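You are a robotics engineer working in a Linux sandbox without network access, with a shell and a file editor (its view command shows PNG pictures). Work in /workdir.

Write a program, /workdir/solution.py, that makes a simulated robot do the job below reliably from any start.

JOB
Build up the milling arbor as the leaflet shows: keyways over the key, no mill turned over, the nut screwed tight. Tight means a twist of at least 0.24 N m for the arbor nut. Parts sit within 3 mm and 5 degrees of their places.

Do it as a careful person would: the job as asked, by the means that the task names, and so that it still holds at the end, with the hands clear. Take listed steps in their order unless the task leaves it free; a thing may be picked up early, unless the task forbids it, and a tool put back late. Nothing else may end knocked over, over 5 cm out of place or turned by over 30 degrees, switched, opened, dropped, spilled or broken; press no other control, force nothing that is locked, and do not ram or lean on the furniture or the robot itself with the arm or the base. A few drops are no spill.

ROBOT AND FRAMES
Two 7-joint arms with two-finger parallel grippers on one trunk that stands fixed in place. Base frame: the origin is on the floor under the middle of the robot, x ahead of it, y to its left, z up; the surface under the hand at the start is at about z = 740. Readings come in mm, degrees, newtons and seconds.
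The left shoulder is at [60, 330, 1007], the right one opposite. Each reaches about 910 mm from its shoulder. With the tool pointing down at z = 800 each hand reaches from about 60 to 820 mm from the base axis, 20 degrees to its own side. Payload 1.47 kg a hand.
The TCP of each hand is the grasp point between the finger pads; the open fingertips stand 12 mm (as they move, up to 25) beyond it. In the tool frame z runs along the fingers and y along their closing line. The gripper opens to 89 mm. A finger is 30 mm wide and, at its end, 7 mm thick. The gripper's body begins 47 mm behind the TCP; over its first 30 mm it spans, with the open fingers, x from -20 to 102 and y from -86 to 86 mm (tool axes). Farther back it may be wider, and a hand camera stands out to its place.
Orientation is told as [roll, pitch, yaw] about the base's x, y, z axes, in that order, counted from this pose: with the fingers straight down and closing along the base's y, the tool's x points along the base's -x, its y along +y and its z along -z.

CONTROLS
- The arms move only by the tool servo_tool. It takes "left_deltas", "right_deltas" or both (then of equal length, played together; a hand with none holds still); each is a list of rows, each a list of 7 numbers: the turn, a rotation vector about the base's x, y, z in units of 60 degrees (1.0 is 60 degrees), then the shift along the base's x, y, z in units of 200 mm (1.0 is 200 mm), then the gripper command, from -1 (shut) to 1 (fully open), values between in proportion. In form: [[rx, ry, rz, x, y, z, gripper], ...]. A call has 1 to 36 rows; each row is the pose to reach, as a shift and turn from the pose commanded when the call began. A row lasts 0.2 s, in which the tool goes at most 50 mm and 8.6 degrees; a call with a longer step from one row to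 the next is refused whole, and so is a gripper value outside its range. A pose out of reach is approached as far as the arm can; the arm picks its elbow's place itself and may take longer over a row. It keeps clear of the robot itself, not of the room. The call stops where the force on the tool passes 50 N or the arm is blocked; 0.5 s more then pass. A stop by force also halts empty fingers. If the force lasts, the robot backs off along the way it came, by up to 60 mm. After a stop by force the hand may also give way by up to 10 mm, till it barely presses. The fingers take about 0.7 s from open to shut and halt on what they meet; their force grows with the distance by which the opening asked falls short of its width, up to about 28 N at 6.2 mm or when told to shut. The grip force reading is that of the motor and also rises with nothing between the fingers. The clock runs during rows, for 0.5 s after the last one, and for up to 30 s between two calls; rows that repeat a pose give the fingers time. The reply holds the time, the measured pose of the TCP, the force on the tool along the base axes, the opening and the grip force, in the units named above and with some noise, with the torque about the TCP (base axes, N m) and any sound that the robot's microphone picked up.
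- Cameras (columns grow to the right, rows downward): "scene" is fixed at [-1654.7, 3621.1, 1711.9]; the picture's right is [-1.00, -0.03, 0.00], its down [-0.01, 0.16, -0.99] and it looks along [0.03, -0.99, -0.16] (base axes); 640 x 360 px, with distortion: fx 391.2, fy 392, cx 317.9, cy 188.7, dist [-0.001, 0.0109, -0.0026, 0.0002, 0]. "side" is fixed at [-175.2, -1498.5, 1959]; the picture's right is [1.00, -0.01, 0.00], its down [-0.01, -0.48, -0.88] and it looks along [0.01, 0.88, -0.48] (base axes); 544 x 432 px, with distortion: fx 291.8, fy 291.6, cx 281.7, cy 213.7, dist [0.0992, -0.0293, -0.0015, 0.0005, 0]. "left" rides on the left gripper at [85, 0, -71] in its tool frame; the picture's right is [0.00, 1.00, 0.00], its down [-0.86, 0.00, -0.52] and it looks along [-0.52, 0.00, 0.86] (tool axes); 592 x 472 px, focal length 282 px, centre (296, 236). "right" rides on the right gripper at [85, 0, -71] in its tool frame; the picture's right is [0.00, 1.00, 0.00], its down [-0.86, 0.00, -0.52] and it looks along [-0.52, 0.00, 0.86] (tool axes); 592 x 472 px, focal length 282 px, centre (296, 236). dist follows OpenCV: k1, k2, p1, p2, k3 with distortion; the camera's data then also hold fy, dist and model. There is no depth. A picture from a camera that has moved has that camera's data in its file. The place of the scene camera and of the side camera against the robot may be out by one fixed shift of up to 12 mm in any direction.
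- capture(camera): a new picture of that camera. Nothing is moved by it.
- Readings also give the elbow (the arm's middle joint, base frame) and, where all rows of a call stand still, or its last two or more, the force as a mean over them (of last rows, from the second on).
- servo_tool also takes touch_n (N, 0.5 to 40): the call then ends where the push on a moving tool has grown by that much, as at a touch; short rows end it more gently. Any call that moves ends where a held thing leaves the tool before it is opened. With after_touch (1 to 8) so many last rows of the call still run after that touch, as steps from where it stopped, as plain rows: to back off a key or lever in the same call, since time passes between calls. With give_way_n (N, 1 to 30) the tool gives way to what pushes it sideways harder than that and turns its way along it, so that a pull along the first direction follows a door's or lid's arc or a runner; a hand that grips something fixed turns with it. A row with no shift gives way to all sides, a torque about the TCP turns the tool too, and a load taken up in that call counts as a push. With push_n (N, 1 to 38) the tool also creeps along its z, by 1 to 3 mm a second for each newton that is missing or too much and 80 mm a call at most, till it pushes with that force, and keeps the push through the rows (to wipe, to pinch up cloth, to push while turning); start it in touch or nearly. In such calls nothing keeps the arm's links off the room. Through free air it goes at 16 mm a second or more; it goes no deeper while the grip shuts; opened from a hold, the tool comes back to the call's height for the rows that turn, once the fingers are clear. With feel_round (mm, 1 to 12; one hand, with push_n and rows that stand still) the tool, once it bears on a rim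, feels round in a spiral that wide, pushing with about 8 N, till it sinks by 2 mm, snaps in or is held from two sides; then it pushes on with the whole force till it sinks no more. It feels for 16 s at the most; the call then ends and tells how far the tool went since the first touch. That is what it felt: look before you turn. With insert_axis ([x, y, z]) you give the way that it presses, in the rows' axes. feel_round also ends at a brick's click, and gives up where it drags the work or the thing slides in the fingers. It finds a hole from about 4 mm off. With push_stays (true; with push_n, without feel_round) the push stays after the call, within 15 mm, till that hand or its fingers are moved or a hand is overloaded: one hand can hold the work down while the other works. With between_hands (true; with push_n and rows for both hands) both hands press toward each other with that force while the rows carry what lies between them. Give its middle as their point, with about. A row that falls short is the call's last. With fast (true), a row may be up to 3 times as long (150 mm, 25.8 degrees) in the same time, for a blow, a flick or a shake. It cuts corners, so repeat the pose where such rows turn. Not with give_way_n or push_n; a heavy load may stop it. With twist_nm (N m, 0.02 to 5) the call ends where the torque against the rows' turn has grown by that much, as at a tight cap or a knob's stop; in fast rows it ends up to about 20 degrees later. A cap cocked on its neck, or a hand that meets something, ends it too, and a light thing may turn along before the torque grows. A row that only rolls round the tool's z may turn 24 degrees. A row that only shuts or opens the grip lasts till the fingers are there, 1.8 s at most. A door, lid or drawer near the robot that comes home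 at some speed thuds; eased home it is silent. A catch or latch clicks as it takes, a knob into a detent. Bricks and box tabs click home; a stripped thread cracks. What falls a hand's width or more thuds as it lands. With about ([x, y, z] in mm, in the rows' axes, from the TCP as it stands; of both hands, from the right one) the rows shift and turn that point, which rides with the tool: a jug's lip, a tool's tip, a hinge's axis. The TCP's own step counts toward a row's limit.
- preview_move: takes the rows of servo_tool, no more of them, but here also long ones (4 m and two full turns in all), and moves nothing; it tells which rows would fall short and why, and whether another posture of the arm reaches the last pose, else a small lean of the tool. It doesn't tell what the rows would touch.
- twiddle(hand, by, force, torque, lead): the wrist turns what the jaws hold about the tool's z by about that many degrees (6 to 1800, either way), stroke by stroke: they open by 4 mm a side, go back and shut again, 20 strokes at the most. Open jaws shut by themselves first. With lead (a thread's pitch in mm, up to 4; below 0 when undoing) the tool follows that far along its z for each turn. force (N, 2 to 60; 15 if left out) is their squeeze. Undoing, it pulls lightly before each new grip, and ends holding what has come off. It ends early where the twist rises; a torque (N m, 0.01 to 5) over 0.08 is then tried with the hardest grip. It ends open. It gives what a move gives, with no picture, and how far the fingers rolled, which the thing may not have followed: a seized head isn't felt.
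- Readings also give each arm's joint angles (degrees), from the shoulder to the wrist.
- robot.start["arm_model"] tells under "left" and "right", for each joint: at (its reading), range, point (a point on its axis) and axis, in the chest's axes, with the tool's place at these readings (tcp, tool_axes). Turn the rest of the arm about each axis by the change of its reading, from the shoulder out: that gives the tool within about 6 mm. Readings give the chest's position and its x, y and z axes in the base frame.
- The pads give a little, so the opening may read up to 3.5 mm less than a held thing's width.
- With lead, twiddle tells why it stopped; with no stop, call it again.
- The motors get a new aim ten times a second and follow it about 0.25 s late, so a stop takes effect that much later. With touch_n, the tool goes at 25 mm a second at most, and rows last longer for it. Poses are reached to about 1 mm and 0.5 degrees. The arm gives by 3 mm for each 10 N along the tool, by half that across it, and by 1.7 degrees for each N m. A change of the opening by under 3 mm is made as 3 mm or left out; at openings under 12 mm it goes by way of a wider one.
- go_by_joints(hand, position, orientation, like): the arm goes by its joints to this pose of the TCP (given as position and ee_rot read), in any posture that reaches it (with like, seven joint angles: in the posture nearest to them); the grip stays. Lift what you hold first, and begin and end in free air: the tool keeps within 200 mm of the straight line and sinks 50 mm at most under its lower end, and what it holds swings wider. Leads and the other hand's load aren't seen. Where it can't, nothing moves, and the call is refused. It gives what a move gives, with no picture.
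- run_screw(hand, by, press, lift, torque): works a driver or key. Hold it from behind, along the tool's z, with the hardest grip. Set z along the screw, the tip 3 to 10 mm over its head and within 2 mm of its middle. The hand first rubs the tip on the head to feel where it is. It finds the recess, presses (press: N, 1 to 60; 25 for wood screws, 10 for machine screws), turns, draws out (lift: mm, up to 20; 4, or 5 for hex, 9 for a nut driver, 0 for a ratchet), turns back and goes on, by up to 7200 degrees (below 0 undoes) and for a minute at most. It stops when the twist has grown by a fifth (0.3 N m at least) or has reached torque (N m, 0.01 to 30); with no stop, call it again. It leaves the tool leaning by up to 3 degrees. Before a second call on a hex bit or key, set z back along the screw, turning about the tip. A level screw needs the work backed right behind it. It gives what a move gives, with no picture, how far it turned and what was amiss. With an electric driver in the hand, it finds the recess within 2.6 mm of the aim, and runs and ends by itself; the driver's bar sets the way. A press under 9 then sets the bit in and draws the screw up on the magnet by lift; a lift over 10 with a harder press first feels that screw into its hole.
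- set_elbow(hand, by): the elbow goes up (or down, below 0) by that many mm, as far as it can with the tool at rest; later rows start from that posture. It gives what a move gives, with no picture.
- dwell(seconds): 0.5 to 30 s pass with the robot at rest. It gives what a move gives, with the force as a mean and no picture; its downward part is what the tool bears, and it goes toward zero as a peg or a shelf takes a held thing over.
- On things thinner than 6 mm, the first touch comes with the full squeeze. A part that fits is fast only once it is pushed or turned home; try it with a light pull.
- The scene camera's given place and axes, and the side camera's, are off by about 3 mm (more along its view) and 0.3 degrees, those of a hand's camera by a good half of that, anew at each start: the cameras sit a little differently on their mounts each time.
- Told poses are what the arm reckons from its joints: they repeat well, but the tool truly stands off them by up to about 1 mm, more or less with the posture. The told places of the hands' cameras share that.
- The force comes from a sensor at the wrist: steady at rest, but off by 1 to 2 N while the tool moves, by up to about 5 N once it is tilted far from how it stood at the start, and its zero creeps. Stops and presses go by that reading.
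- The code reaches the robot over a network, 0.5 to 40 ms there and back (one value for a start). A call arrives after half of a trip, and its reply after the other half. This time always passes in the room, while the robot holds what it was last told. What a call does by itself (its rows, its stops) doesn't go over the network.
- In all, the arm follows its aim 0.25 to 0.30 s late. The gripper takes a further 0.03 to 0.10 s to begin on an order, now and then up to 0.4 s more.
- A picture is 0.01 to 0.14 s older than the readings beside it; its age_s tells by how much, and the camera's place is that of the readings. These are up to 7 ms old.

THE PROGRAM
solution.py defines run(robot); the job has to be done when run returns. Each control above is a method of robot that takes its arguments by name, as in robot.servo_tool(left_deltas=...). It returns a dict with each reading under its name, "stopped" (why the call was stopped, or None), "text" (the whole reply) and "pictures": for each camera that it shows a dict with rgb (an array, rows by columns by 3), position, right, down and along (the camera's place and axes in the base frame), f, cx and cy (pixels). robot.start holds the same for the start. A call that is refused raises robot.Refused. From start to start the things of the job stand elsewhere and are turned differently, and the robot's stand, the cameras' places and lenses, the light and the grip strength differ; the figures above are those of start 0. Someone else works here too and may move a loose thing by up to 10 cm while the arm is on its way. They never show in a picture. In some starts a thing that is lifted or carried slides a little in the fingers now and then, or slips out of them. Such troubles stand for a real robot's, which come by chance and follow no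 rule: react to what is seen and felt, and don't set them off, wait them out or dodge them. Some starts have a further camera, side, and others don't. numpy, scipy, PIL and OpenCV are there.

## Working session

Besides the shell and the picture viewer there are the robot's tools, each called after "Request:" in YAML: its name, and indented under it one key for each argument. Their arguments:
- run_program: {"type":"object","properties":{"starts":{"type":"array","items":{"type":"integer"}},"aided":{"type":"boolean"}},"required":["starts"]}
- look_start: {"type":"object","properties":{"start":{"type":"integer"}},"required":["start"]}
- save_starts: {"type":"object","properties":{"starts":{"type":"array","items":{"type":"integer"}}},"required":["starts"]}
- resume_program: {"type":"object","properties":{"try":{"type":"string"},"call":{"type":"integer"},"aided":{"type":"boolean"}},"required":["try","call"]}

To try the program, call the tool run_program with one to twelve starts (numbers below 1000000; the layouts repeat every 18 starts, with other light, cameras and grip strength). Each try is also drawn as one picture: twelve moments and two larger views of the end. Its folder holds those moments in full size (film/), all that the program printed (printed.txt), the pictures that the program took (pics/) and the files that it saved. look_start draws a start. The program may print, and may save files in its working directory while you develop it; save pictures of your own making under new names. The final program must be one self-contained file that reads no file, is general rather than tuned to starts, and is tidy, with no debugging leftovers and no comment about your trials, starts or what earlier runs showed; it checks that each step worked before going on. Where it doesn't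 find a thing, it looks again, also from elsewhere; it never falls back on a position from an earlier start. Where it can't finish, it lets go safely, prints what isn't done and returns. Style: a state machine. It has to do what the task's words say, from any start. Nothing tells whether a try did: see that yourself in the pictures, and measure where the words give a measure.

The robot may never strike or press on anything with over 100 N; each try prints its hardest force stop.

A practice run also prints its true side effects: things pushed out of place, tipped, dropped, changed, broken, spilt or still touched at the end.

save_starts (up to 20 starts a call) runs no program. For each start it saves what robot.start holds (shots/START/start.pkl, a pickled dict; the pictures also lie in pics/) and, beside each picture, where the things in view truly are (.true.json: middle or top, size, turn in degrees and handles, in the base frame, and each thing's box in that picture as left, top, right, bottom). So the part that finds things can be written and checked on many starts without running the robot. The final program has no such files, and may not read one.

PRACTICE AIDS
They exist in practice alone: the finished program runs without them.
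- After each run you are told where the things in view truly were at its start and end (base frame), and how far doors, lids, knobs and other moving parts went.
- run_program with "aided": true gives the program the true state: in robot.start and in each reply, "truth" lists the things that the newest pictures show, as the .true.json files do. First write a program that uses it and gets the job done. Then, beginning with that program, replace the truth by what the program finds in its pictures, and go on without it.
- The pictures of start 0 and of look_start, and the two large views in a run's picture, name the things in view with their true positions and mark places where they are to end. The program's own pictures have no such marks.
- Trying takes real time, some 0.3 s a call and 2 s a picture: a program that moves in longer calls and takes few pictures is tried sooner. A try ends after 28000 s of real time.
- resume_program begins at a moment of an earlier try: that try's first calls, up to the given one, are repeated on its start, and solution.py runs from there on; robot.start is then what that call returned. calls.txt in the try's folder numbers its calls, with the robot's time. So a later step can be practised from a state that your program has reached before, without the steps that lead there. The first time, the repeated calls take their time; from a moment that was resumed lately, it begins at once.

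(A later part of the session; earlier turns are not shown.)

```bash
cd /workdir/dev; ls; cat build.sh; cat exp.py; cat tum1.py; wc -l p*.py
```

```text
aid.py
avg.py
build.sh
c1.py
c2.py
collect.py
drop0.py
ed.py
exp.py
final.py
g1.py
g2.py
ik.py
lib0.py
lib1.py
old
p1_head.py
p2a.py
p2b.py
p2c.py
p2d.py
p2e.py
p3_arm.py
p4_job.py
r1.py
recs.py
s1.py
s2.py
s3.py
s4.py
shim.py
st1.py
st2.py
st3.py
t1.py
t2.py
t3.py
t4.pkl
t4.py
t5.py
truths.py
tum0.py
tum1.py
v1.py
v2.py
v3.py
v4.py
vw.py
#!/bin/sh
cd /workdir/dev
cat p1_head.py p2a.py p2b.py p2c.py p2d.py p2e.py p3_arm.py p4_job.py > final.py
if [ "$1" = final ]; then cp final.py ../solution.py; else cat final.py shim.py $2 > ../solution.py; fi
python -m pyflakes final.py 2>/dev/null; python -m py_compile ../solution.py; wc -l final.py; awk 'length>120{print FILENAME": "FNR" long"}' final.py

def run(robot):
    link = Link(robot); arm = Arm(link, 'left')
    def where():
        T = robot.capture(camera='left')['truth']
        t = min([t for t in T if t['name'] == 'long collar'], key=lambda t: np.linalg.norm(np.array(t['centre'])[:2] - arm.position[:2])); return t
    arm.set_jaws(0)
    for depth, slope in ((5, 0.3), (8, 0.5), (11, 0.7), (8, 0.8), (13, 1.0), ('drag', 0)):
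        t = where(); c = np.array(t['centre'][:2], float); print(t['centre'], t['tilt'], t['yaw'])
        if t['tilt'] != 90: break
        push = heading(t['yaw']); push = push * np.sign(push[1]) * (1 if c[1] < 20 else -1)
        yaw = bearing(push) + 90; yaw = yaw if abs(wrap(yaw - 180)) < 90 else yaw + 180
        if depth == 'drag':
            s = at(c + (8 - 4 + 7) * push, BENCH + 27 + 24.3)
            arm.go(at(s, 810), yaw, 0); arm.shift((s[2] - 3 - 810) * UP, touch_n=2); print(arm.position, arm.force)
            arm.shift(at(8 * push, 0), step=1.5); print(arm.force); arm.shift(at(12 * push, -5), step=1.5); print(arm.force); arm.shift(at(15 * push, 0))
        else:
            s = at(c - (8 + 7 + 3) * push, BENCH + 27 - depth + 24.3)
            arm.go(at(s, 810), yaw, 0); arm.go(s); arm.shift(at(3 * push, 0)); arm.shift(at(20 * push, 20 * slope), step=1.5)
        arm.go(at(arm.position, 815)); print(depth, slope, where()['tilt'])

# ---- experiment: every part is first put on its edge, turned over, or leant on the plate; the job must cope
_rng = np.random.default_rng()
_SPOILT = set()
def set_on_edge(self):
    giver, kind = self.arm, self.kind
    taker = next(a for a in self.arms if a is not giver)
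    giver.park(); giver.by_joints(MEETING - [0, 0, 40], [-90 * giver.side, 270, 0], [16, -12, 0, 144, 102, 78, 46])
    mid = self.top + giver.axes[:, 2] * kind.height / 2
    taker.set_jaws(kind.height + 10)
    up = 24 + 0.27 * kind.diameter
    taker.travel(mid + [0, 0, up + 40], 180); taker.shift(mid + [0, 0, up] - taker.position, touch_n=5); taker.set_jaws(0)
    giver.set_jaws(ready_opening(kind)); giver.shift(-90 * giver.axes[:, 2], step=20); self.hold = None
    self.use(taker).park()
    balls = self.balls()
    spots = [s for s in _rng.uniform([400, -450], [720, 450], (300, 2)) if room_at(s, balls) > 45]
    for spot in spots:
        ways = list(approaches(taker, spot, kind, [0], balls))
        if ways: break
    way = ways[_rng.integers(len(ways))]
    taker.travel(way.entry, way.yaw); taker.go(way.hover + 45 * UP); taker.shift(-75 * UP, touch_n=3)
    taker.set_jaws(kind.height + 8); taker.go(taker.position + 50 * UP)
def lean_on_plate(self):
    arm, kind, balls = self.arm, self.kind, self.balls()
    tall = balls[balls[:, 2] > PLATE_TOP + 5]
    for _ in range(60):
        spot = self.arbor.xy + _rng.uniform(-25, 25) * heading(self.arbor.key) + _rng.choice([-1, 1]) * (62 + 0.15 * kind.diameter) * heading(self.arbor.key + 90)
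        ways = list(approaches(arm, spot, kind, [self.way.lean], tall))
        if ways: break
    else: return set_on_edge(self)
    way = min(ways, key=lambda w: w.cost)
    self.transport([], way.hover, way.yaw); self.lower(BENCH, touch_n=3); self.let_go(); arm.go(way.hover)
_grasp = Job.grasp
def grasp(self):
    nxt = _grasp(self)
    if self.done in _SPOILT or self.way.lean: return nxt
    _SPOILT.add(self.done)
    how = _rng.choice(['edge', 'edge', 'lean'] if not self.kind.teeth else ['flip', 'lean'] if self.kind is ANGLE else ['edge', 'flip', 'lean'])
    print('SPOIL', self.kind.name, how); log('SPOIL', how)
    if how == 'flip': self.turn_over(); self.ferry()
    elif how == 'edge': set_on_edge(self)
    else: lean_on_plate(self)
    return self.survey
Job.grasp = grasp
  111 p1_head.py
  101 p2a.py
  119 p2b.py
  135 p2c.py
   74 p2d.py
   52 p2e.py
  310 p3_arm.py
  537 p4_job.py
 1439 total
```

```bash
cd /workdir/dev; cat p4_job.py
```

```text
# ---------------------------------------------------------------- the job

SURVEY_ROUNDS = (   # x, y, z and yaw of the left hand; the right hand mirrors them
    ((560, 440, 1080, 90), (560, 250, 1080, 90), (560, 60, 1080, 90)),
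    ((420, 560, 1080, 90), (400, 140, 1080, 60), (600, 340, 1060, 150), (600, 120, 1060, 30)),
)
TIP_SEARCH = ((0, 0), (2.5, 0), (-2.5, 0), (0, 2.5), (0, -2.5), (5, 0), (-5, 0))
CLEAR_Z = TIP + 42          # the TCP passes over the arbor at this height
DEEPEST_Z = TIP - 45        # below this the palm meets the arbor's tip
MEETING = np.array([400.0, 0.0, TIP + 135])    # where one hand passes a part to the other
SEATED_TWIST = 0.06         # N m; the nut has met the stack
TIGHT_TWIST = 0.24
TIGHTENING = ((70, 0.30), (12, 0.28), (12, 0.26), (12, 0.25))   # turn and twist; less for fingers that slip
NUT_DRAG = 2.0              # the parts above the key turn about this far with the nut


@dataclass
class Hold:
    """A part in the fingers, in the tool's frame."""
    centre: np.ndarray          # of its upper face
    keyway: float               # the keyway's bearing less the hand's yaw
    scale: float = 1.0          # its apparent size


class Job:
    VISITS = 10                 # to any one state for any one part

    def __init__(self, robot):
        self.link = Link(robot)
        self.arms = [Arm(self.link, "left"), Arm(self.link, "right")]
        self.arm = self.arms[0]             # the one at work
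        self.builders = []                  # those that reach the arbor
        self.arbor = self.leaflet = None
        self.parts = []                     # on the bench
        self.done = 0                       # parts on the arbor
        self.part = self.lie = self.way = self.hold = None
        self.failed = []                    # approaches to the next part
        self.tight = False

    def run(self):
        state, visits = self.survey, Counter()
        while state:
            visits[state, self.done] += 1
            if visits[state, self.done] > self.VISITS:
                state = self.give_up
            try:
                state = state()
            except Stuck as mishap:
                print(f"{self.kind.name}: {mishap}")
                state = self.recover

    # ---- what is known

    @property
    def kind(self):
        return LEAFLET_ORDER[self.done]

    @property
    def seat(self):
        return FIRST_SEAT + sum(kind.height for kind in LEAFLET_ORDER[:self.done])

    @property
    def keyed(self):
        """Whether the key itself sets the turn of the next part."""
        return self.seat < KEY_TOP - 4

    @property
    def keyway_goal(self):
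        return self.arbor.key + (0 if self.keyed else NUT_DRAG)

    @property
    def axis(self):
        """The arbor as the working arm finds it."""
        return Arbor(self.arm.arbor_xy, self.arbor.key)

    @property
    def top(self):
        """The middle of the held part's upper face."""
        return self.arm.position + self.arm.axes @ self.hold.centre

    @property
    def bottom(self):
        return self.top[2] - self.kind.height

    @property
    def gripping(self):
        return self.arm.grips(self.kind)

    @property
    def at_arbor(self):
        return self.arm.arbor_xy is not None and np.linalg.norm(self.arm.position[:2] - self.arm.arbor_xy) < 25

    def balls(self, but=None):
        return obstacles(self.arbor, self.leaflet, [part for part in self.parts if part is not but])

    def arbor_yaw(self, arm, keyway):
        """The yaw that puts a keyway, given from the hand's yaw, over the key."""
        return arm.outward(self.arbor.xy) + 180 if self.kind is NUT else self.keyway_goal - keyway

    def direct(self, way, keyway):
        """Whether a part that is taken this way can go on the arbor without a new grip."""
        if way.arm not in self.builders or way.lean:
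            return False
        if keyway is None:
            return True
        return abs(way.arm.last_joint(self.arbor.xy, self.arbor_yaw(way.arm, keyway - way.yaw))) < Arm.ROLL_LIMIT

    def ways_to(self, part):
        balls = self.balls(but=part)
        ways = [way for arm in self.builders for way in approaches(arm, part.xy, part.kind, [0], balls)
                if self.direct(way, part.keyway)]
        return ways or [way for arm in self.arms for way in approaches(arm, part.xy, part.kind, LEANS, balls)]

    def aim(self, bottom):
        """The TCP's place and yaw for the held part to be on the arbor's axis, its lower face at this height."""
        yaw = self.arbor_yaw(self.arm, self.hold.keyway)
        return at(self.axis.xy, bottom + self.kind.height) - tool_axes(yaw) @ self.hold.centre, yaw

    # ---- moves that several states share

    def use(self, arm):
        for other in self.arms:
            if other is not arm:
                other.park()
        self.arm = arm
        return arm

    def approach(self, way, opening, goal):
        """Bring an empty hand down to a goal near the bench."""
        arm = self.use(way.arm)
        arm.rise()
        arm.travel(way.entry, way.yaw, way.lean)
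        arm.preset_jaws(opening)
        arm.go(goal, way.yaw, way.lean)
        return arm

    def transport(self, low_routes, goal, yaw):
        """Take the held part to a goal, low over the bench if one of the routes is free."""
        arm, balls = self.arm, obstacles(self.arbor, self.leaflet, [])
        lean = self.way.lean
        route = next((route for route in low_routes if passable(arm, route, yaw, balls)), None)
        if route is None:
            arm.rise()
            route = [arm.entry(goal, tool_axes(yaw, lean)), goal]
        for point in route:
            arm.go(point, yaw, lean)
        if not self.gripping:
            raise Slipped(f"the {arm.name} hand lost its load")

    def lower(self, bottom, **options):
        """Lower the held part until its lower face is at this height. Tells whether it met nothing on the way."""
        return self.bottom <= bottom or self.arm.shift((bottom - self.bottom) * UP, **options)

    def ease(self, lift):
        """Lift the held part a little and give way to what pushes it aside."""
        self.arm.shift(at(self.arm.force / 3, lift))

    def let_go(self):
        self.hold = None
        self.arm.set_jaws(ready_opening(self.kind))

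    def take_on_arbor(self, bottom, keyway=None):
        """Grip the part that is on the arbor with its lower face at this height."""
        arm, kind = self.arm, self.kind
        yaw = arm.outward(self.axis.xy) + 180
        grip_z = bottom + fingertip(kind.diameter) + 2.5
        if grip_z < DEEPEST_Z:
            raise Stuck("it hangs on the shaft, below the fingers' reach")
        arm.preset_jaws(ready_opening(kind))
        arm.go(at(self.axis.xy, CLEAR_Z), yaw, 0)
        arm.shift((grip_z - arm.position[2]) * UP, touch_n=6)
        arm.set_jaws(0)
        if not self.gripping:
            raise Stuck("the fingers did not get it on the arbor")
        self.way = Approach(arm, yaw, 0.0, 0.0, arm.position, arm.position)
        centre = np.array([0, 0, arm.position[2] - bottom - kind.height])
        self.hold = Hold(centre, (self.keyway_goal if keyway is None else keyway) - arm.yaw)

    def screw(self, by, twist, squeeze):
        """Turn the nut and bring the hand back on the axis. Tells the twist that stopped it, or 0."""
        yaw = self.arm.yaw
        reached = self.arm.twiddle(by, twist, squeeze)
        self.arm.go(at(self.axis.xy, self.arm.position[2]), yaw, 0)
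        return reached

    # ---- states

    def survey(self):
        """Look over the bench, from more places if need be, for the arbor and the parts that are left."""
        charts, wanted = [], LEAFLET_ORDER[self.done:]
        for stations in SURVEY_ROUNDS:
            for arm in sorted(self.arms, key=lambda arm: arm.parked):
                self.use(arm).rise()
                for x, y, z, yaw in stations:
                    arm.travel(np.array([x, arm.side * y, z], float), arm.side * yaw)
                    charts.append(Chart(arm.look()))
            self.leaflet = find_leaflet(charts) or self.leaflet
            if all(arm.arbor_xy is None for arm in self.arms):
                self.arbor = find_plate(charts, self.leaflet)
            if self.arbor:
                self.parts = find_parts(charts, self.arbor, self.leaflet, self.seat, wanted)
                if len(self.parts) == len(wanted):
                    break
        if not (self.arbor and any(part.kind is self.kind for part in self.parts)):
            return self.survey
        self.builders = [arm for arm in self.arms if arm.reaches(at(self.arbor.xy, CLEAR_Z), tool_axes(0))]
        return self.gauge if any(arm.arbor_xy is None for arm in self.builders) else self.choose

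    def gauge(self):
        """Circle the arbor's tip with one hand to learn the axis, the key's side and the camera's error."""
        arm = self.use(next(arm for arm in self.builders if arm.arbor_xy is None))
        xy = self.arbor.xy
        yaws = arm.outward(xy) + arm.side * np.array([45, 135, 225, 315])
        arm.set_jaws(arm.OPEN)
        arm.travel(arm.entry(xy, tool_axes(0)), yaws[0])
        sights = [(arm.look(), arm.axes)]
        arm.go(at(xy, CLEAR_Z))
        for yaw in yaws:
            arm.go(at(xy, TIP + 18), yaw, 0)
            sights.append((arm.look(), arm.axes))
        arm.go(at(xy + 75 * heading(yaws[2]), TIP + 18), yaws[2], 0)
        sights.append((arm.look(), arm.axes))
        arm.go(at(arm.position, CLEAR_Z))
        xy, shift, plainness = gauge_tip(sights[1:], xy)
        for view, axes in sights:
            view.origin += axes @ shift
        views = [view for view, _ in sights]
        angle = square_up(views[0], Arbor(xy, self.arbor.key)).key
        darkness = {key: key_darkness(views[1:5], xy, key) for key in (angle, angle + 180)}
        if plainness < 0.45 or np.ptp(list(darkness.values())) < 0.15:
            raise Stuck("the arbor does not show plainly")
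        arm.arbor_xy, arm.camera_shift = xy, shift
        self.arbor = Arbor(xy, max(darkness, key=darkness.get))
        return self.gauge if any(arm.arbor_xy is None for arm in self.builders) else self.choose

    def choose(self):
        """Pick the next part and the way to come down on it."""
        def cost(option):
            part, way = option
            return (way.cost + 100 * (not self.direct(way, part.keyway)) + np.linalg.norm(part.xy - self.arbor.xy) / 100
                    + 150 * sum(way.resembles(failed, 35) for failed in self.failed))

        options = [(part, way) for part in self.parts if part.kind is self.kind for way in self.ways_to(part)]
        if not options:
            return self.survey
        self.part, self.way = min(options, key=cost)
        return self.inspect

    def inspect(self):
        """Hover over the part and see exactly where it and its keyway are."""
        way, part, kind = self.way, self.part, self.kind
        arm = self.approach(way, ready_opening(kind), way.hover)
        view = arm.look()
        face = find_face(view, kind, at(part.xy, BENCH + kind.height), 12)
        if face.plainness < 0.8:
            self.lie = find_lie(view, kind, part.xy, 21)
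            if self.lie.tilt > 15 and self.lie.plainness > 0.45:
                print(f"{kind.name}: it does not lie flat")
                return self.topple
            face = find_face(view, kind, at(self.lie.xy, BENCH + kind.height), 12)
        blue = view.share_like(SHORT, at(face.xy, BENCH) + skin(kind, arm.yaw + 180)) > 0.7
        if face.plainness < 0.55 or kind is (LONG if blue else SHORT):
            print(f"{kind.name}: it is not where it was seen")
            self.failed.append(way)
            return self.survey
        part.xy, part.keyway, part.upside_down = face.xy, face.keyway, face.upside_down
        return self.grasp if any(way.resembles(other, 0) for other in self.ways_to(part)) else self.choose

    def topple(self):
        """With shut fingers, push over a part that stands on its edge, or push it off what it leans on."""
        part, lie, kind = self.part, self.lie, self.kind
        balls = self.balls(but=part)
        pushes = heading(lie.toward + np.array([0, 180] if lie.tilt > 60 else [0]))
        push = max(pushes, key=lambda push: room_at(lie.xy + kind.diameter * push, balls))
        tall = balls[balls[:, 2] > PLATE_TOP + 5]
        ways = [way for arm in self.arms for way in approaches(arm, lie.xy, kind, LEANS, tall)]
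        if not ways:
            raise Stuck("no hand gets at it")
        way = min(ways, key=lambda way: way.cost + 300 * abs(np.prod(heading(way.yaw - lie.toward))))
        self.failed.append(self.way)
        behind = half_height(kind, 90 - lie.tilt) + np.abs(heading(way.yaw - lie.toward)) @ [15, 7] + 6
        tip = at(lie.xy - behind * push, BENCH + 2 * half_height(kind, lie.tilt) - 5)
        start = tip - fingertip(0) * tool_axes(way.yaw, way.lean)[:, 2]
        arm = self.approach(way, 0, start + 20 * UP)
        arm.shift(-20 * UP, touch_n=3)
        arm.shift(at((6 + 0.7 * kind.diameter) * push, 0), touch_n=8)
        arm.go(arm.position + HOVER * UP)
        part.xy, part.keyway = lie.xy + 0.75 * kind.diameter * push, None
        return self.choose

    def grasp(self):
        """Feel for the bench beside the part, grip it low and see how it sits in the fingers."""
        arm, way, kind = self.arm, self.way, self.kind
        self.failed.append(way)
        point = grasp_point(self.part.xy, kind, way.yaw, way.lean)
        arm.go(point + 24 * UP, way.yaw, way.lean)
        for touch in (2, 3):
            arm.shift(point - 3 * UP - arm.position, touch_n=touch)
            if arm.position[2] < point[2] + 2.5:
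                break
        else:
            raise Stuck("the fingers met something above the bench")
        growth = fingertip(kind.diameter) - fingertip(ready_opening(kind))
        arm.shift((growth + (-1.0 if kind is ANGLE else 0.8)) * UP)   # the angle mill has only a low rim to hold
        arm.set_jaws(0)
        if not self.gripping:
            raise Stuck("the fingers did not get it")
        top = at(self.part.xy, BENCH + kind.height)
        face = find_face(arm.look(), kind, top, 6)
        centre = (at(face.xy, top[2]) - arm.position) @ arm.axes
        if face.plainness < 0.5 or abs(centre[1]) > 6 or face.upside_down != self.part.upside_down:
            raise Stuck("it does not show plainly in the fingers")
        self.failed.pop()
        self.parts = [part for part in self.parts if part is not self.part]
        differs = wrap(self.part.keyway - face.keyway)
        keyway = face.keyway + (differs / 2 if abs(differs) < 10 else 0)
        self.hold = Hold(centre * [1, 0, 1], keyway - arm.yaw, face.scale)
        arm.go(arm.position + HOVER * UP, way.yaw, way.lean, step=15)
        if face.upside_down and not way.lean:
            return self.turn_over
        return self.carry if self.direct(way, keyway) else self.ferry

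    def turn_over(self):
        """Pass a mill that lay upside down to the other hand, which takes it from the far side."""
        giver, kind = self.arm, self.kind
        taker = next(arm for arm in self.arms if arm is not giver)
        depth = fingertip(kind.diameter) - (2.0 if kind is ANGLE else -1.0)
        giver.park()
        try:
            giver.point_across(MEETING, -45)
            goal = self.top + depth * giver.axes[:, 2]
            taker.set_jaws(ready_opening(kind))
            taker.point_across(goal + 50 * giver.axes[:, 2], 45)
            taker.shift(goal - taker.position, touch_n=5)
            taker.set_jaws(0)
            if taker.grips(kind):
                self.arm, self.hold = taker, Hold(np.array([0, 0, depth - kind.height]), 0.0)
        finally:
            empty = taker if self.arm is giver else giver
            empty.set_jaws(ready_opening(kind))
            empty.shift(-70 * empty.axes[:, 2], step=20)
            self.use(self.arm).park()
        return self.ferry

    def ferry(self):
        """Set the held part down on a free spot, from where it can be gripped anew for the arbor."""
        arm, kind, balls = self.arm, self.kind, self.balls()
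        spots = np.array([[x, y] for x in np.arange(380.0, 640, 30) for y in np.arange(-390.0, 400, 30)])
        for spot in sorted(spots, key=lambda spot: np.linalg.norm(spot - arm.position[:2])):
            room = room_at(spot, balls) - kind.diameter / 2
            far = all(np.linalg.norm(spot - other.shoulder[:2]) > 640 for other in self.builders)
            if room < 45 or far or any(np.linalg.norm(spot - way.hover[:2]) < 50 for way in self.failed):
                continue
            ways = list(approaches(arm, spot, kind, [self.way.lean], balls))
            if ways:
                break
        else:
            raise Stuck("there is no free spot on the bench")
        way = min(ways, key=lambda way: way.cost + abs(arm.turn_to(way.hover, way.yaw)) / 10)
        self.failed.append(way)
        self.transport([[way.hover]] if self.bottom < BENCH + 2 * HOVER else [], way.hover, way.yaw)
        self.lower(BENCH - 6, touch_n=3)
        if self.bottom > BENCH + max(7, kind.height - 2):       # more than it can have slid in the fingers
            raise Stuck("the spot on the bench is not free")
        self.failed.pop()
        self.parts.append(Part(kind, self.top[:2], arm.yaw + self.hold.keyway))
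        self.let_go()
        arm.go(way.hover)
        return self.choose

    def carry(self):
        """Bring the part over the arbor's tip and see whether it has slid in the fingers."""
        arm, hold = self.arm, self.hold
        over, yaw = self.aim(TIP + 10)
        here = arm.position
        spots = [here[:2], *(self.arbor.xy + radius * heading(angle)
                             for radius in (110, 140, 170) for angle in range(0, 360, 15))]

        def cost(spot):
            gap = min((np.linalg.norm(spot - part.xy) for part in self.parts), default=np.inf)
            return np.linalg.norm(spot - self.arbor.xy) + 0.4 * np.linalg.norm(spot - here[:2]) + 2 * max(70 - gap, 0)

        routes = [[at(spot, here[2]), at(spot, over[2] + 4)] for spot in sorted(spots, key=cost)]
        self.transport(routes, over, yaw)
        arm.go(over, yaw, 0)
        face = find_face(arm.look(), self.kind, self.top, 6, arm.yaw + hold.keyway, hold.scale)
        along, across, _ = (at(face.xy, self.top[2]) - self.top) @ arm.axes
        if face.plainness < 0.4 or not -2.5 < along < 6 or abs(across) > 2:
            raise Stuck("it has shifted in the fingers")
        if along > 1.7:     # the slanting camera shows a slide down the fingers as a shift toward it
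            hold.centre[2] += along
        return self.start_nut if self.kind is NUT else self.find_tip

    def find_tip(self):
        """Feel for the place where the bore takes the arbor's tip."""
        centre = self.hold.centre
        for offset in TIP_SEARCH:
            self.hold.centre = centre + [*offset, 0]
            self.arm.go(*self.aim(TIP + 6), 0)
            self.lower(TIP - 9, touch_n=4)
            if self.bottom < TIP - 5:
                return self.pass_shoulder
            self.arm.shift(6 * UP)
        raise Stuck("it does not go over the arbor's tip")

    def pass_shoulder(self):
        """Coax the part from the thread onto the wider shaft."""
        for _ in range(6):
            self.lower(SHOULDER - 9, step=1.5, touch_n=11)
            if self.bottom < SHOULDER - 6:
                return self.thread
            self.ease(0.7)
        raise Stuck("it does not pass the shaft's shoulder")

    def thread(self):
        """Lower the part until it lies on the stack or the key has it, and let go."""
        arm = self.arm
        goal = max(self.seat - 4, self.bottom - (arm.position[2] - DEEPEST_Z))
        twists = iter([4, -8, 12, -16, 20, -24])
        for _ in range(8):
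            if self.keyed:
                self.lower(KEY_TOP + 6, touch_n=11)
                self.lower(goal, step=1.2, touch_n=6)
            else:
                self.lower(goal, touch_n=11)
            if self.bottom < max(goal, self.seat) + 4:
                self.let_go()
                arm.go(at(arm.position, CLEAR_Z))
                return self.check
            if abs(self.bottom - KEY_TOP) < 6:
                self.ease(5)
                arm.shift(np.zeros(3), turn=next(twists, 0))
            else:
                self.ease(0.7)
        raise Stuck("it does not go down the arbor")

    def check(self):
        """See from aside whether the part is on its seat."""
        arm, axis = self.arm, self.axis
        yaw = arm.outward(axis.xy) + arm.side * 35
        arm.preset_jaws(arm.OPEN)
        arm.go(at(axis.xy - 40 * heading(yaw), CLEAR_Z), yaw, 0)
        gap = gap_on_arbor(arm.look(), self.kind, axis, self.seat)
        if gap is None:
            print(f"{self.kind.name}: it is not on the arbor")
            return self.survey
        if self.kind is NUT:
            if gap < 3 and self.tight:
                return self.finish
            self.take_on_arbor(self.seat + gap)
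            return self.run_down
        if gap >= 4:
            self.take_on_arbor(self.seat + gap)
            raise Stuck("it has not reached its seat")
        return self.advance if self.keyed else self.align

    def align(self):
        """See from above whether a keyway that the key does not reach is in line with it; if not, turn it."""
        arm, axis = self.arm, self.axis
        yaw = max(axis.key + np.array([-90, 90]), key=lambda yaw: heading(yaw) @ (arm.shoulder[:2] - axis.xy))
        place = axis.xy + 15 * heading(axis.key) + 85 * heading(yaw)
        arm.go(at(place, CLEAR_Z), yaw, 0)
        arm.go(at(place, TIP - 20))
        keyway = keyway_on_arbor(arm.look(), self.kind, axis, self.seat + self.kind.height)
        arm.go(at(place, CLEAR_Z))
        if abs(keyway - self.keyway_goal) < 1.5:
            return self.advance
        self.take_on_arbor(self.seat, keyway)
        arm.shift(3 * UP)
        arm.shift(np.zeros(3), turn=self.keyway_goal - keyway)
        return self.thread

    def advance(self):
        self.done += 1
        self.failed = []
        return self.choose

    def start_nut(self):
        """Set the nut on the thread."""
        self.arm.go(*self.aim(TIP + 6), 0)
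        self.arm.shift(-14 * UP, step=1.5, touch_n=4)
        if abs(self.bottom - TIP + 1) > 6:
            raise Stuck("it does not meet the thread")
        return self.run_down

    def run_down(self):
        """Turn the nut lightly until it meets the stack."""
        self.hold = None
        if any(self.screw(by, SEATED_TWIST, 15) for by in (540, 720, 720, 720, 720)):
            return self.tighten
        raise Stuck("it does not run down the thread")

    def tighten(self):
        """Tighten the nut in short strokes, as long ones would drag the collars round."""
        self.tight = any(self.screw(by, twist, 60) > TIGHT_TWIST for by, twist in TIGHTENING)
        if not self.tight:
            return self.run_down
        self.let_go()
        self.arm.go(at(self.arm.position, CLEAR_Z))
        return self.check

    def recover(self):
        """Get the hand free after a mishap and take up the job again from what is seen."""
        arm, at_arbor = self.arm, self.at_arbor
        if not (self.hold and self.gripping):
            self.hold = None
            arm.set_jaws(max(arm.opening, ready_opening(self.kind)))
        height = CLEAR_Z if at_arbor else BENCH + 25 + HOVER
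        if arm.position[2] < height:
            arm.glide(at(arm.position, height), step=10)
        if self.hold:
            return self.ferry
        return self.check if at_arbor else self.survey

    def finish(self):
        self.clear_hands()
        print("The arbor is built up and its nut is tight.")

    def give_up(self):
        try:
            if self.hold and self.recover() == self.ferry:
                self.ferry()
        except Stuck as mishap:
            print(mishap)
        self.clear_hands()
        print("Not done:", ", ".join(kind.name for kind in LEAFLET_ORDER[self.done:]))

    def clear_hands(self):
        try:
            self.arm.park()
        except Stuck as mishap:
            print(mishap)


def run(robot):
    Job(robot).run()
```

```bash
cd /workdir/dev; cat p1_head.py p3_arm.py
```

```text
"""Build up the milling arbor: collars, mills and bush in the leaflet's order, then the nut.

Lengths are in mm, angles in degrees and forces in N, in the robot's base frame unless said otherwise.
The job is run by the state machine `Job`; each state returns the next one.
"""
import re
from collections import Counter
from dataclasses import dataclass, replace

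import cv2
import numpy as np
from scipy import ndimage, optimize
from scipy.spatial.transform import Rotation


# ---------------------------------------------------------------- the kit

@dataclass(frozen=True)
class Kind:
    name: str
    diameter: float
    height: float
    face: float                 # radius of the upper face
    bore: float = 8.3           # radius
    teeth: int = 0
    first_tooth: float = 0.0    # angle from the keyway to a tooth's edge on the upper face
    hand: int = 1               # -1 where the teeth point the other way round


LONG = Kind("long collar", 27, 16, 13.4)
SHORT = Kind("short collar", 27, 9, 13.4)
SIDE = Kind("side mill", 52, 10, 26.0, teeth=12, first_tooth=1.0)
SLAB = Kind("slab mill", 42, 20, 21.0, teeth=8, first_tooth=29.7)
ANGLE = Kind("angle mill", 48, 11, 17.1, teeth=14, first_tooth=14.1)
BUSH = Kind("running bush", 36, 22, 17.9)
NUT = Kind("arbor nut", 32, 14, 15.3, bore=7.1)
UNDERSIDES = {SIDE: replace(SIDE, hand=-1), SLAB: replace(SLAB, first_tooth=1.7, hand=-1),
              ANGLE: replace(ANGLE, face=24.0, hand=-1)}
LEAFLET_ORDER = (LONG, SIDE, SHORT, SLAB, SHORT, SIDE, LONG, ANGLE, SHORT, BUSH, LONG, NUT)

BENCH = 740.0
PLATE_TOP = BENCH + 10
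PLATE_HALF = np.array([35.0, 62.0])     # along the key's direction, across it
FIRST_SEAT = BENCH + 46
KEY_TOP = BENCH + 148
SHOULDER = BENCH + 192
TIP = BENCH + 204.7
NUT_PITCH = 1.5
LEAFLET_SLOPE = 63.0
LEAFLET_WIDTH = 420.0
KIT_SPREAD = 600.0                      # things farther from the arbor belong to another job
TRAVEL_Z = TIP + 85


# ---------------------------------------------------------------- geometry

UP = np.array([0.0, 0.0, 1.0])


def wrap(angle):
    return (angle + 180.0) % 360.0 - 180.0


def heading(angle):
    angle = np.radians(angle)
    return np.stack([np.cos(angle), np.sin(angle)], -1)


def bearing(vector):
    return np.degrees(np.arctan2(vector[1], vector[0]))


def at(xy, z):
    xy = np.asarray(xy, float)[..., :2]
    return np.concatenate([xy, np.broadcast_to(np.asarray(z, float)[..., None], xy.shape[:-1] + (1,))], -1)


def tool_axes(yaw, lean=0.0, roll=0.0):
    return Rotation.from_euler("xyz", [roll, lean, yaw], degrees=True).as_matrix() * [-1, 1, -1]


def fingertip(opening):
    """How far the fingertips stand beyond the TCP; the fingers swing on links of 55 mm."""
    return np.sqrt(55.0 ** 2 - (opening / 2 - 9.0) ** 2) - 30.0


@dataclass
class Part:
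    kind: Kind
    xy: np.ndarray
    keyway: float = None        # bearing of the keyway, once seen from near
    upside_down: bool = False


@dataclass
class Arbor:
    xy: np.ndarray
    key: float                  # bearing of the key


@dataclass
class Leaflet:
    """The leaflet's lower edge on the bench, from its right end to its left."""
    right: np.ndarray
    left: np.ndarray

    @property
    def back(self):
        return heading(bearing(self.left - self.right) - 90)


# ---------------------------------------------------------------- the arms

class Stuck(Exception):
    """A move did not get where it was meant to go."""


class Slipped(Stuck):
    """The held part has left the fingers."""


class Link:
    """The robot and its latest readings."""

    def __init__(self, robot):
        self.robot = robot
        self.reply = robot.start

    def call(self, control, **arguments):
        try:
            self.reply = getattr(self.robot, control)(**arguments)
        except self.robot.Refused as refusal:
            raise Stuck(f"{control} was refused: {refusal}") from refusal
        return self.reply


class Arm:
    UPPER, FORE, WRIST_OUT, WRIST_UP = 297.7, 351.2, 76.0, 247.0
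    STRETCH = 638.0             # greatest distance from shoulder to wrist that is used
    ROLL_LIMIT = 160.0          # of the last joint
    OPEN = 88.9

    def __init__(self, link, name):
        self.link, self.name = link, name
        self.side = 1 if name == "left" else -1
        chest = np.array(link.reply["chest position"], float)
        self.shoulder = chest + link.reply["arm_model"][name]["point"][0]
        self.jaws = 1.0
        self.camera_shift = np.zeros(3)     # the camera's error, in the tool's axes
        self.arbor_xy = None                # where this arm finds the arbor's axis
        self.parked = False

    def read(self, what):
        return self.link.reply[f"{self.name}_{what}"]

    @property
    def position(self):
        return np.array(self.read("position"), float)

    @property
    def axes(self):
        roll, lean, yaw = self.read("ee_rot")
        return tool_axes(yaw, lean, roll)

    @property
    def yaw(self):
        return self.read("ee_rot")[2]

    @property
    def lean(self):
        return self.read("ee_rot")[1]

    @property
    def opening(self):
        return self.read("gripper_width")

    @property
    def force(self):
        return np.array(self.read("force"), float)

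    def grips(self, kind):
        return -2.5 < self.opening - kind.diameter < 1.5

    def wrist(self, position, axes):
        along = axes[:, 2]
        flange = position - self.WRIST_UP * along
        out = flange - self.shoulder
        out -= along * (out @ along)
        return flange - self.WRIST_OUT * out / np.linalg.norm(out)

    def reaches(self, position, axes):
        return 230 < np.linalg.norm(self.wrist(position, axes) - self.shoulder) < self.STRETCH

    def outward(self, xy):
        return bearing(xy[:2] - self.shoulder[:2])

    def last_joint(self, xy, yaw):
        return wrap(self.side * (yaw - self.outward(xy)) - 180)

    def posture(self, position, yaw, lean):
        """Joint angles for this pose with the elbow straight up, clear of everything on the bench."""
        axes = tool_axes(yaw, lean)
        arm = self.wrist(position, axes) - self.shoulder
        span = min(np.linalg.norm(arm), self.UPPER + self.FORE - 1)
        lift = np.arccos((self.UPPER ** 2 + span ** 2 - self.FORE ** 2) / (2 * self.UPPER * span))
        bend = np.arccos((span ** 2 - self.UPPER ** 2 - self.FORE ** 2) / (2 * self.UPPER * self.FORE))
        second = 79.8 - np.degrees(np.arcsin(arm[2] / span) + lift)
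        fourth = 23.0 + np.degrees(bend)
        outward = np.degrees(np.arcsin(axes[:2, 2] @ heading(bearing(arm))))
        return [-self.side * bearing(arm), second, 0.0, fourth, 0.0, 180 - second - fourth - outward,
                self.last_joint(position, yaw)]

    def by_joints(self, position, orientation, posture):
        self.parked = False
        self.link.call("go_by_joints", hand=self.name, position=[float(v) for v in position],
                       orientation=[float(wrap(v)) for v in orientation], like=[float(v) for v in posture])
        if np.linalg.norm(self.position - position) > 6:
            raise Stuck(f"the {self.name} hand did not get to {np.round(position)}")

    def travel(self, position, yaw, lean=0.0):
        """Go by the joints to a pose high over the bench."""
        self.by_joints(position, [0, lean, yaw], self.posture(position, yaw, lean))

    def point_across(self, position, spin):
        """Go by the joints to a pose that points level at the other arm, spun about the fingers' direction."""
        self.by_joints(position, [-90 * self.side, 180 + spin, 0], [16, -12, 0, 144, 102, 78, spin - 44])

    def play(self, rows, **limits):
        self.parked = False
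        rows = [[float(v) for v in row] for row in rows]
        stopped = self.link.call("servo_tool", **{f"{self.name}_deltas": rows}, **limits)["stopped"]
        if stopped and "left the tool" in stopped:
            raise Slipped(f"the {self.name} hand lost its load")
        return stopped

    def turn_to(self, position, yaw):
        """The turn to this yaw, the way round that the last joint allows."""
        turn = wrap(yaw - self.yaw)
        if abs(turn) > 10:
            swing = wrap(self.outward(position) - self.outward(self.position))
            joint = self.read("joint angles")[6] + self.side * (turn - swing)
            turn += self.side * 360 * np.round((self.last_joint(position, yaw) - joint) / 360)
        return turn

    def glide(self, position, yaw=None, lean=None, step=35.0):
        """Go in a straight line. Tells whether it got there."""
        position = np.asarray(position, float)
        lean = self.lean if lean is None else lean
        turn = 0.0 if yaw is None else self.turn_to(position, yaw)
        while True:
            start, axes, (roll, lean_now, yaw_now) = self.position, self.axes, self.read("ee_rot")
            spin = np.hypot(turn, lean - lean_now) + abs(roll)
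            count = int(max(np.linalg.norm(position - start) / step, spin / 7.5)) + 1
            now = min(count, 34, int(count * 160 / max(abs(turn), 1)))
            rows = []
            for share in np.arange(1, now + 1) / count:
                goal = tool_axes(yaw_now + share * turn, lean_now + share * (lean - lean_now), (1 - share) * roll)
                rotation = Rotation.from_matrix(goal @ axes.T).as_rotvec(degrees=True)
                rows.append([*rotation / 60, *(position - start) * share / 200, self.jaws])
            stopped = self.play(rows + rows[-1:] * (2 if now == count else 0))
            if stopped:
                raise Stuck(f"the {self.name} hand was stopped: {stopped}")
            if now == count:
                return np.linalg.norm(self.position - position) < 5
            turn -= turn * now / count + wrap(self.yaw - yaw_now - turn * now / count)

    def go(self, position, yaw=None, lean=None, **options):
        """Glide there; near full stretch the arm lags and needs a second call."""
        if not any(self.glide(position, yaw, lean, **options) for _ in range(2)):
            raise Stuck(f"the {self.name} hand did not get to {np.round(position)}")

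    def shift(self, by, turn=0.0, step=3.0, **limits):
        """Add a small shift and a turn about the vertical to the commanded pose. Tells whether it ran through."""
        by = np.asarray(by, float)
        count = min(int(max(np.linalg.norm(by) / step, abs(turn) / 4)) + 1, 34)
        rows = [[0, 0, turn * share / 60, *by * share / 200, self.jaws] for share in np.arange(1, count + 1) / count]
        return not self.play(rows + rows[-1:] * 2, **limits)

    def preset_jaws(self, opening):
        """Have the jaws take this opening during the next move."""
        self.jaws = float(np.clip(2 * opening / self.OPEN - 1, -1, 1))

    def set_jaws(self, opening):
        self.preset_jaws(opening)
        self.play([[0, 0, 0, 0, 0, 0, self.jaws]] * 3)

    def twiddle(self, by, torque, squeeze):
        """Screw clockwise, stroke by stroke. Tells the twist at which it stopped, or 0 if it ran through."""
        reply = self.link.call("twiddle", hand=self.name, by=by, force=squeeze, torque=torque, lead=NUT_PITCH)
        self.preset_jaws(self.opening)
        stopped = reply["stopped"] or ""
        reached = re.search(r"at about ([\d.]+) N m", stopped)
        return float(reached[1]) if reached else torque * ("rose to the torque" in stopped)

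    def rise(self):
        """Go up to the travelling height, drawing in as far as the arm needs to."""
        if self.position[2] < TRAVEL_Z - 10:
            self.go(self.entry(self.position, self.axes))

    def entry(self, position, axes):
        """The nearest place within reach at travelling height."""
        point = at(position, TRAVEL_Z)
        inward = -at(heading(self.outward(point)), 0)
        while np.linalg.norm(self.wrist(point, axes) - self.shoulder) > self.STRETCH - 5:
            point = point + 4 * inward
        return point

    def park(self):
        if not self.parked:
            self.rise()
            self.travel(self.shoulder + [320, self.side * 130, 90], self.side * 100)
            self.parked = True

    def look(self):
        picture = self.link.robot.capture(camera=self.name)["pictures"][self.name]
        return View(picture, self.axes @ self.camera_shift)


# ---------------------------------------------------------------- planning

def hand_boxes(opening):
    """Fingers, knuckles, body and camera as boxes in the tool's frame: lower and upper corners."""
    finger, knuckle = opening / 2 + 12, 57 + opening / 3
    lower = [[-16, -finger, -20], [-18, -knuckle, -70], [-42, -56, -215], [30, -18, -125]]
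    upper = [[16, finger, 25], [18, knuckle, -15], [42, 56, -45], [114, 18, -60]]
    return np.array(lower, float), np.array(upper, float)


def obstacles(arbor, leaflet, parts):
    """Everything on the bench as balls: rows of x, y, z and radius."""
    balls = [[*arbor.xy, z, 28 if z < KEY_TOP + 30 else 17] for z in np.arange(BENCH + 20, TIP - 5, 12)]
    along, across = heading(arbor.key), heading(arbor.key + 90)
    for a in np.linspace(-1, 1, 5):
        for b in np.linspace(-1, 1, 9):
            spot = arbor.xy + a * (PLATE_HALF[0] - 7) * along + b * (PLATE_HALF[1] - 7) * across
            balls.append([*spot, PLATE_TOP, 9])
    for part in parts:
        balls.append([*part.xy, BENCH + part.kind.height / 2, part.kind.diameter / 2])
    if leaflet is not None:
        run, rise = heading(LEAFLET_SLOPE)
        for foot in np.linspace(leaflet.right, leaflet.left, 22):
            for up in np.arange(0, 310, 18):
                balls.append([*(foot + (up * run + 8) * leaflet.back), BENCH + up * rise, 14])
    return np.array(balls)


def room_at(xy, balls):
    return (np.linalg.norm(balls[:, :2] - xy, axis=1) - balls[:, 3]).min()


def clearance(arm, position, axes, opening, balls):
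    lower, upper = hand_boxes(opening)
    local = ((balls[:, :3] - position) @ axes)[:, None]
    to_hand = np.linalg.norm(np.maximum(np.maximum(lower - local, local - upper), 0), axis=2).min(1)
    to_wrist = np.linalg.norm(balls[:, :3] - arm.wrist(position, axes), axis=1) - 45
    return (np.minimum(to_hand, to_wrist) - balls[:, 3]).min()


@dataclass
class Approach:
    """A way for a hand to come down on a spot of the bench."""
    arm: Arm
    yaw: float
    lean: float
    cost: float
    hover: np.ndarray
    entry: np.ndarray

    def resembles(self, other, turn):
        return self.arm is other.arm and self.lean == other.lean and abs(wrap(self.yaw - other.yaw)) <= turn


HOVER = 38.0
LEANS = np.arange(-28.0, 29, 4)


def ready_opening(kind):
    return kind.diameter + 14


def grasp_point(xy, kind, yaw, lean):
    """The TCP's place when the ready fingers touch the bench beside the part; a leaning hand uses its low corner."""
    axes = tool_axes(yaw, lean)
    tips = axes[:, 2] * fingertip(ready_opening(kind))
    corner = axes[:, 0] * np.sign(-axes[2, 0])
    return at(xy - tips[:2] - min(abs(lean), 7) * corner[:2], BENCH - tips[2] - 15 * corner[2])


def approaches(arm, xy, kind, leans, balls):
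    """All free ways for this arm to come down on a part."""
    opening = ready_opening(kind)
    near = balls[np.linalg.norm(balls[:, :2] - xy, axis=1) < 300]
    for lean in leans:
        for yaw in np.arange(-180.0, 180.0, 10.0):
            axes = tool_axes(yaw, lean)
            point = grasp_point(xy, kind, yaw, lean)
            hover = point + HOVER * UP
            joint = abs(arm.last_joint(point, yaw))
            if joint > arm.ROLL_LIMIT or not (arm.reaches(point, axes) and arm.reaches(hover, axes)):
                continue
            entry = arm.entry(hover, axes)
            way = [point, *np.linspace(hover, entry, 7)]
            room = min(clearance(arm, spot, axes, opening, near) for spot in way) if len(near) else np.inf
            if room > 3:
                cost = 2 * abs(lean) + max(25 - room, 0) + 3 * max(10 - room, 0) + max(joint - 120, 0) / 8
                yield Approach(arm, yaw, lean, cost, hover, entry)


def passable(arm, route, yaw, balls):
    """Whether the hand can follow these points with its load, turning to this yaw on the first leg."""
    turn, start = arm.turn_to(route[0], yaw), arm.position
    shares = np.linspace(0, 1, int(np.linalg.norm(route[0] - start) / 12 + abs(turn) / 6) + 2)
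    poses = [(start + share * (route[0] - start), arm.yaw + share * turn) for share in shares]
    poses += [(point, yaw) for leg in zip(route, route[1:]) for point in np.linspace(*leg, 8)]
    needed = min(clearance(arm, start, arm.axes, arm.opening, balls) - 1, 18)
    for point, yaw_there in poses:
        axes = tool_axes(yaw_there, arm.lean)
        if not arm.reaches(point, axes) or clearance(arm, point, axes, arm.opening, balls) < needed:
            return False
    return True
```

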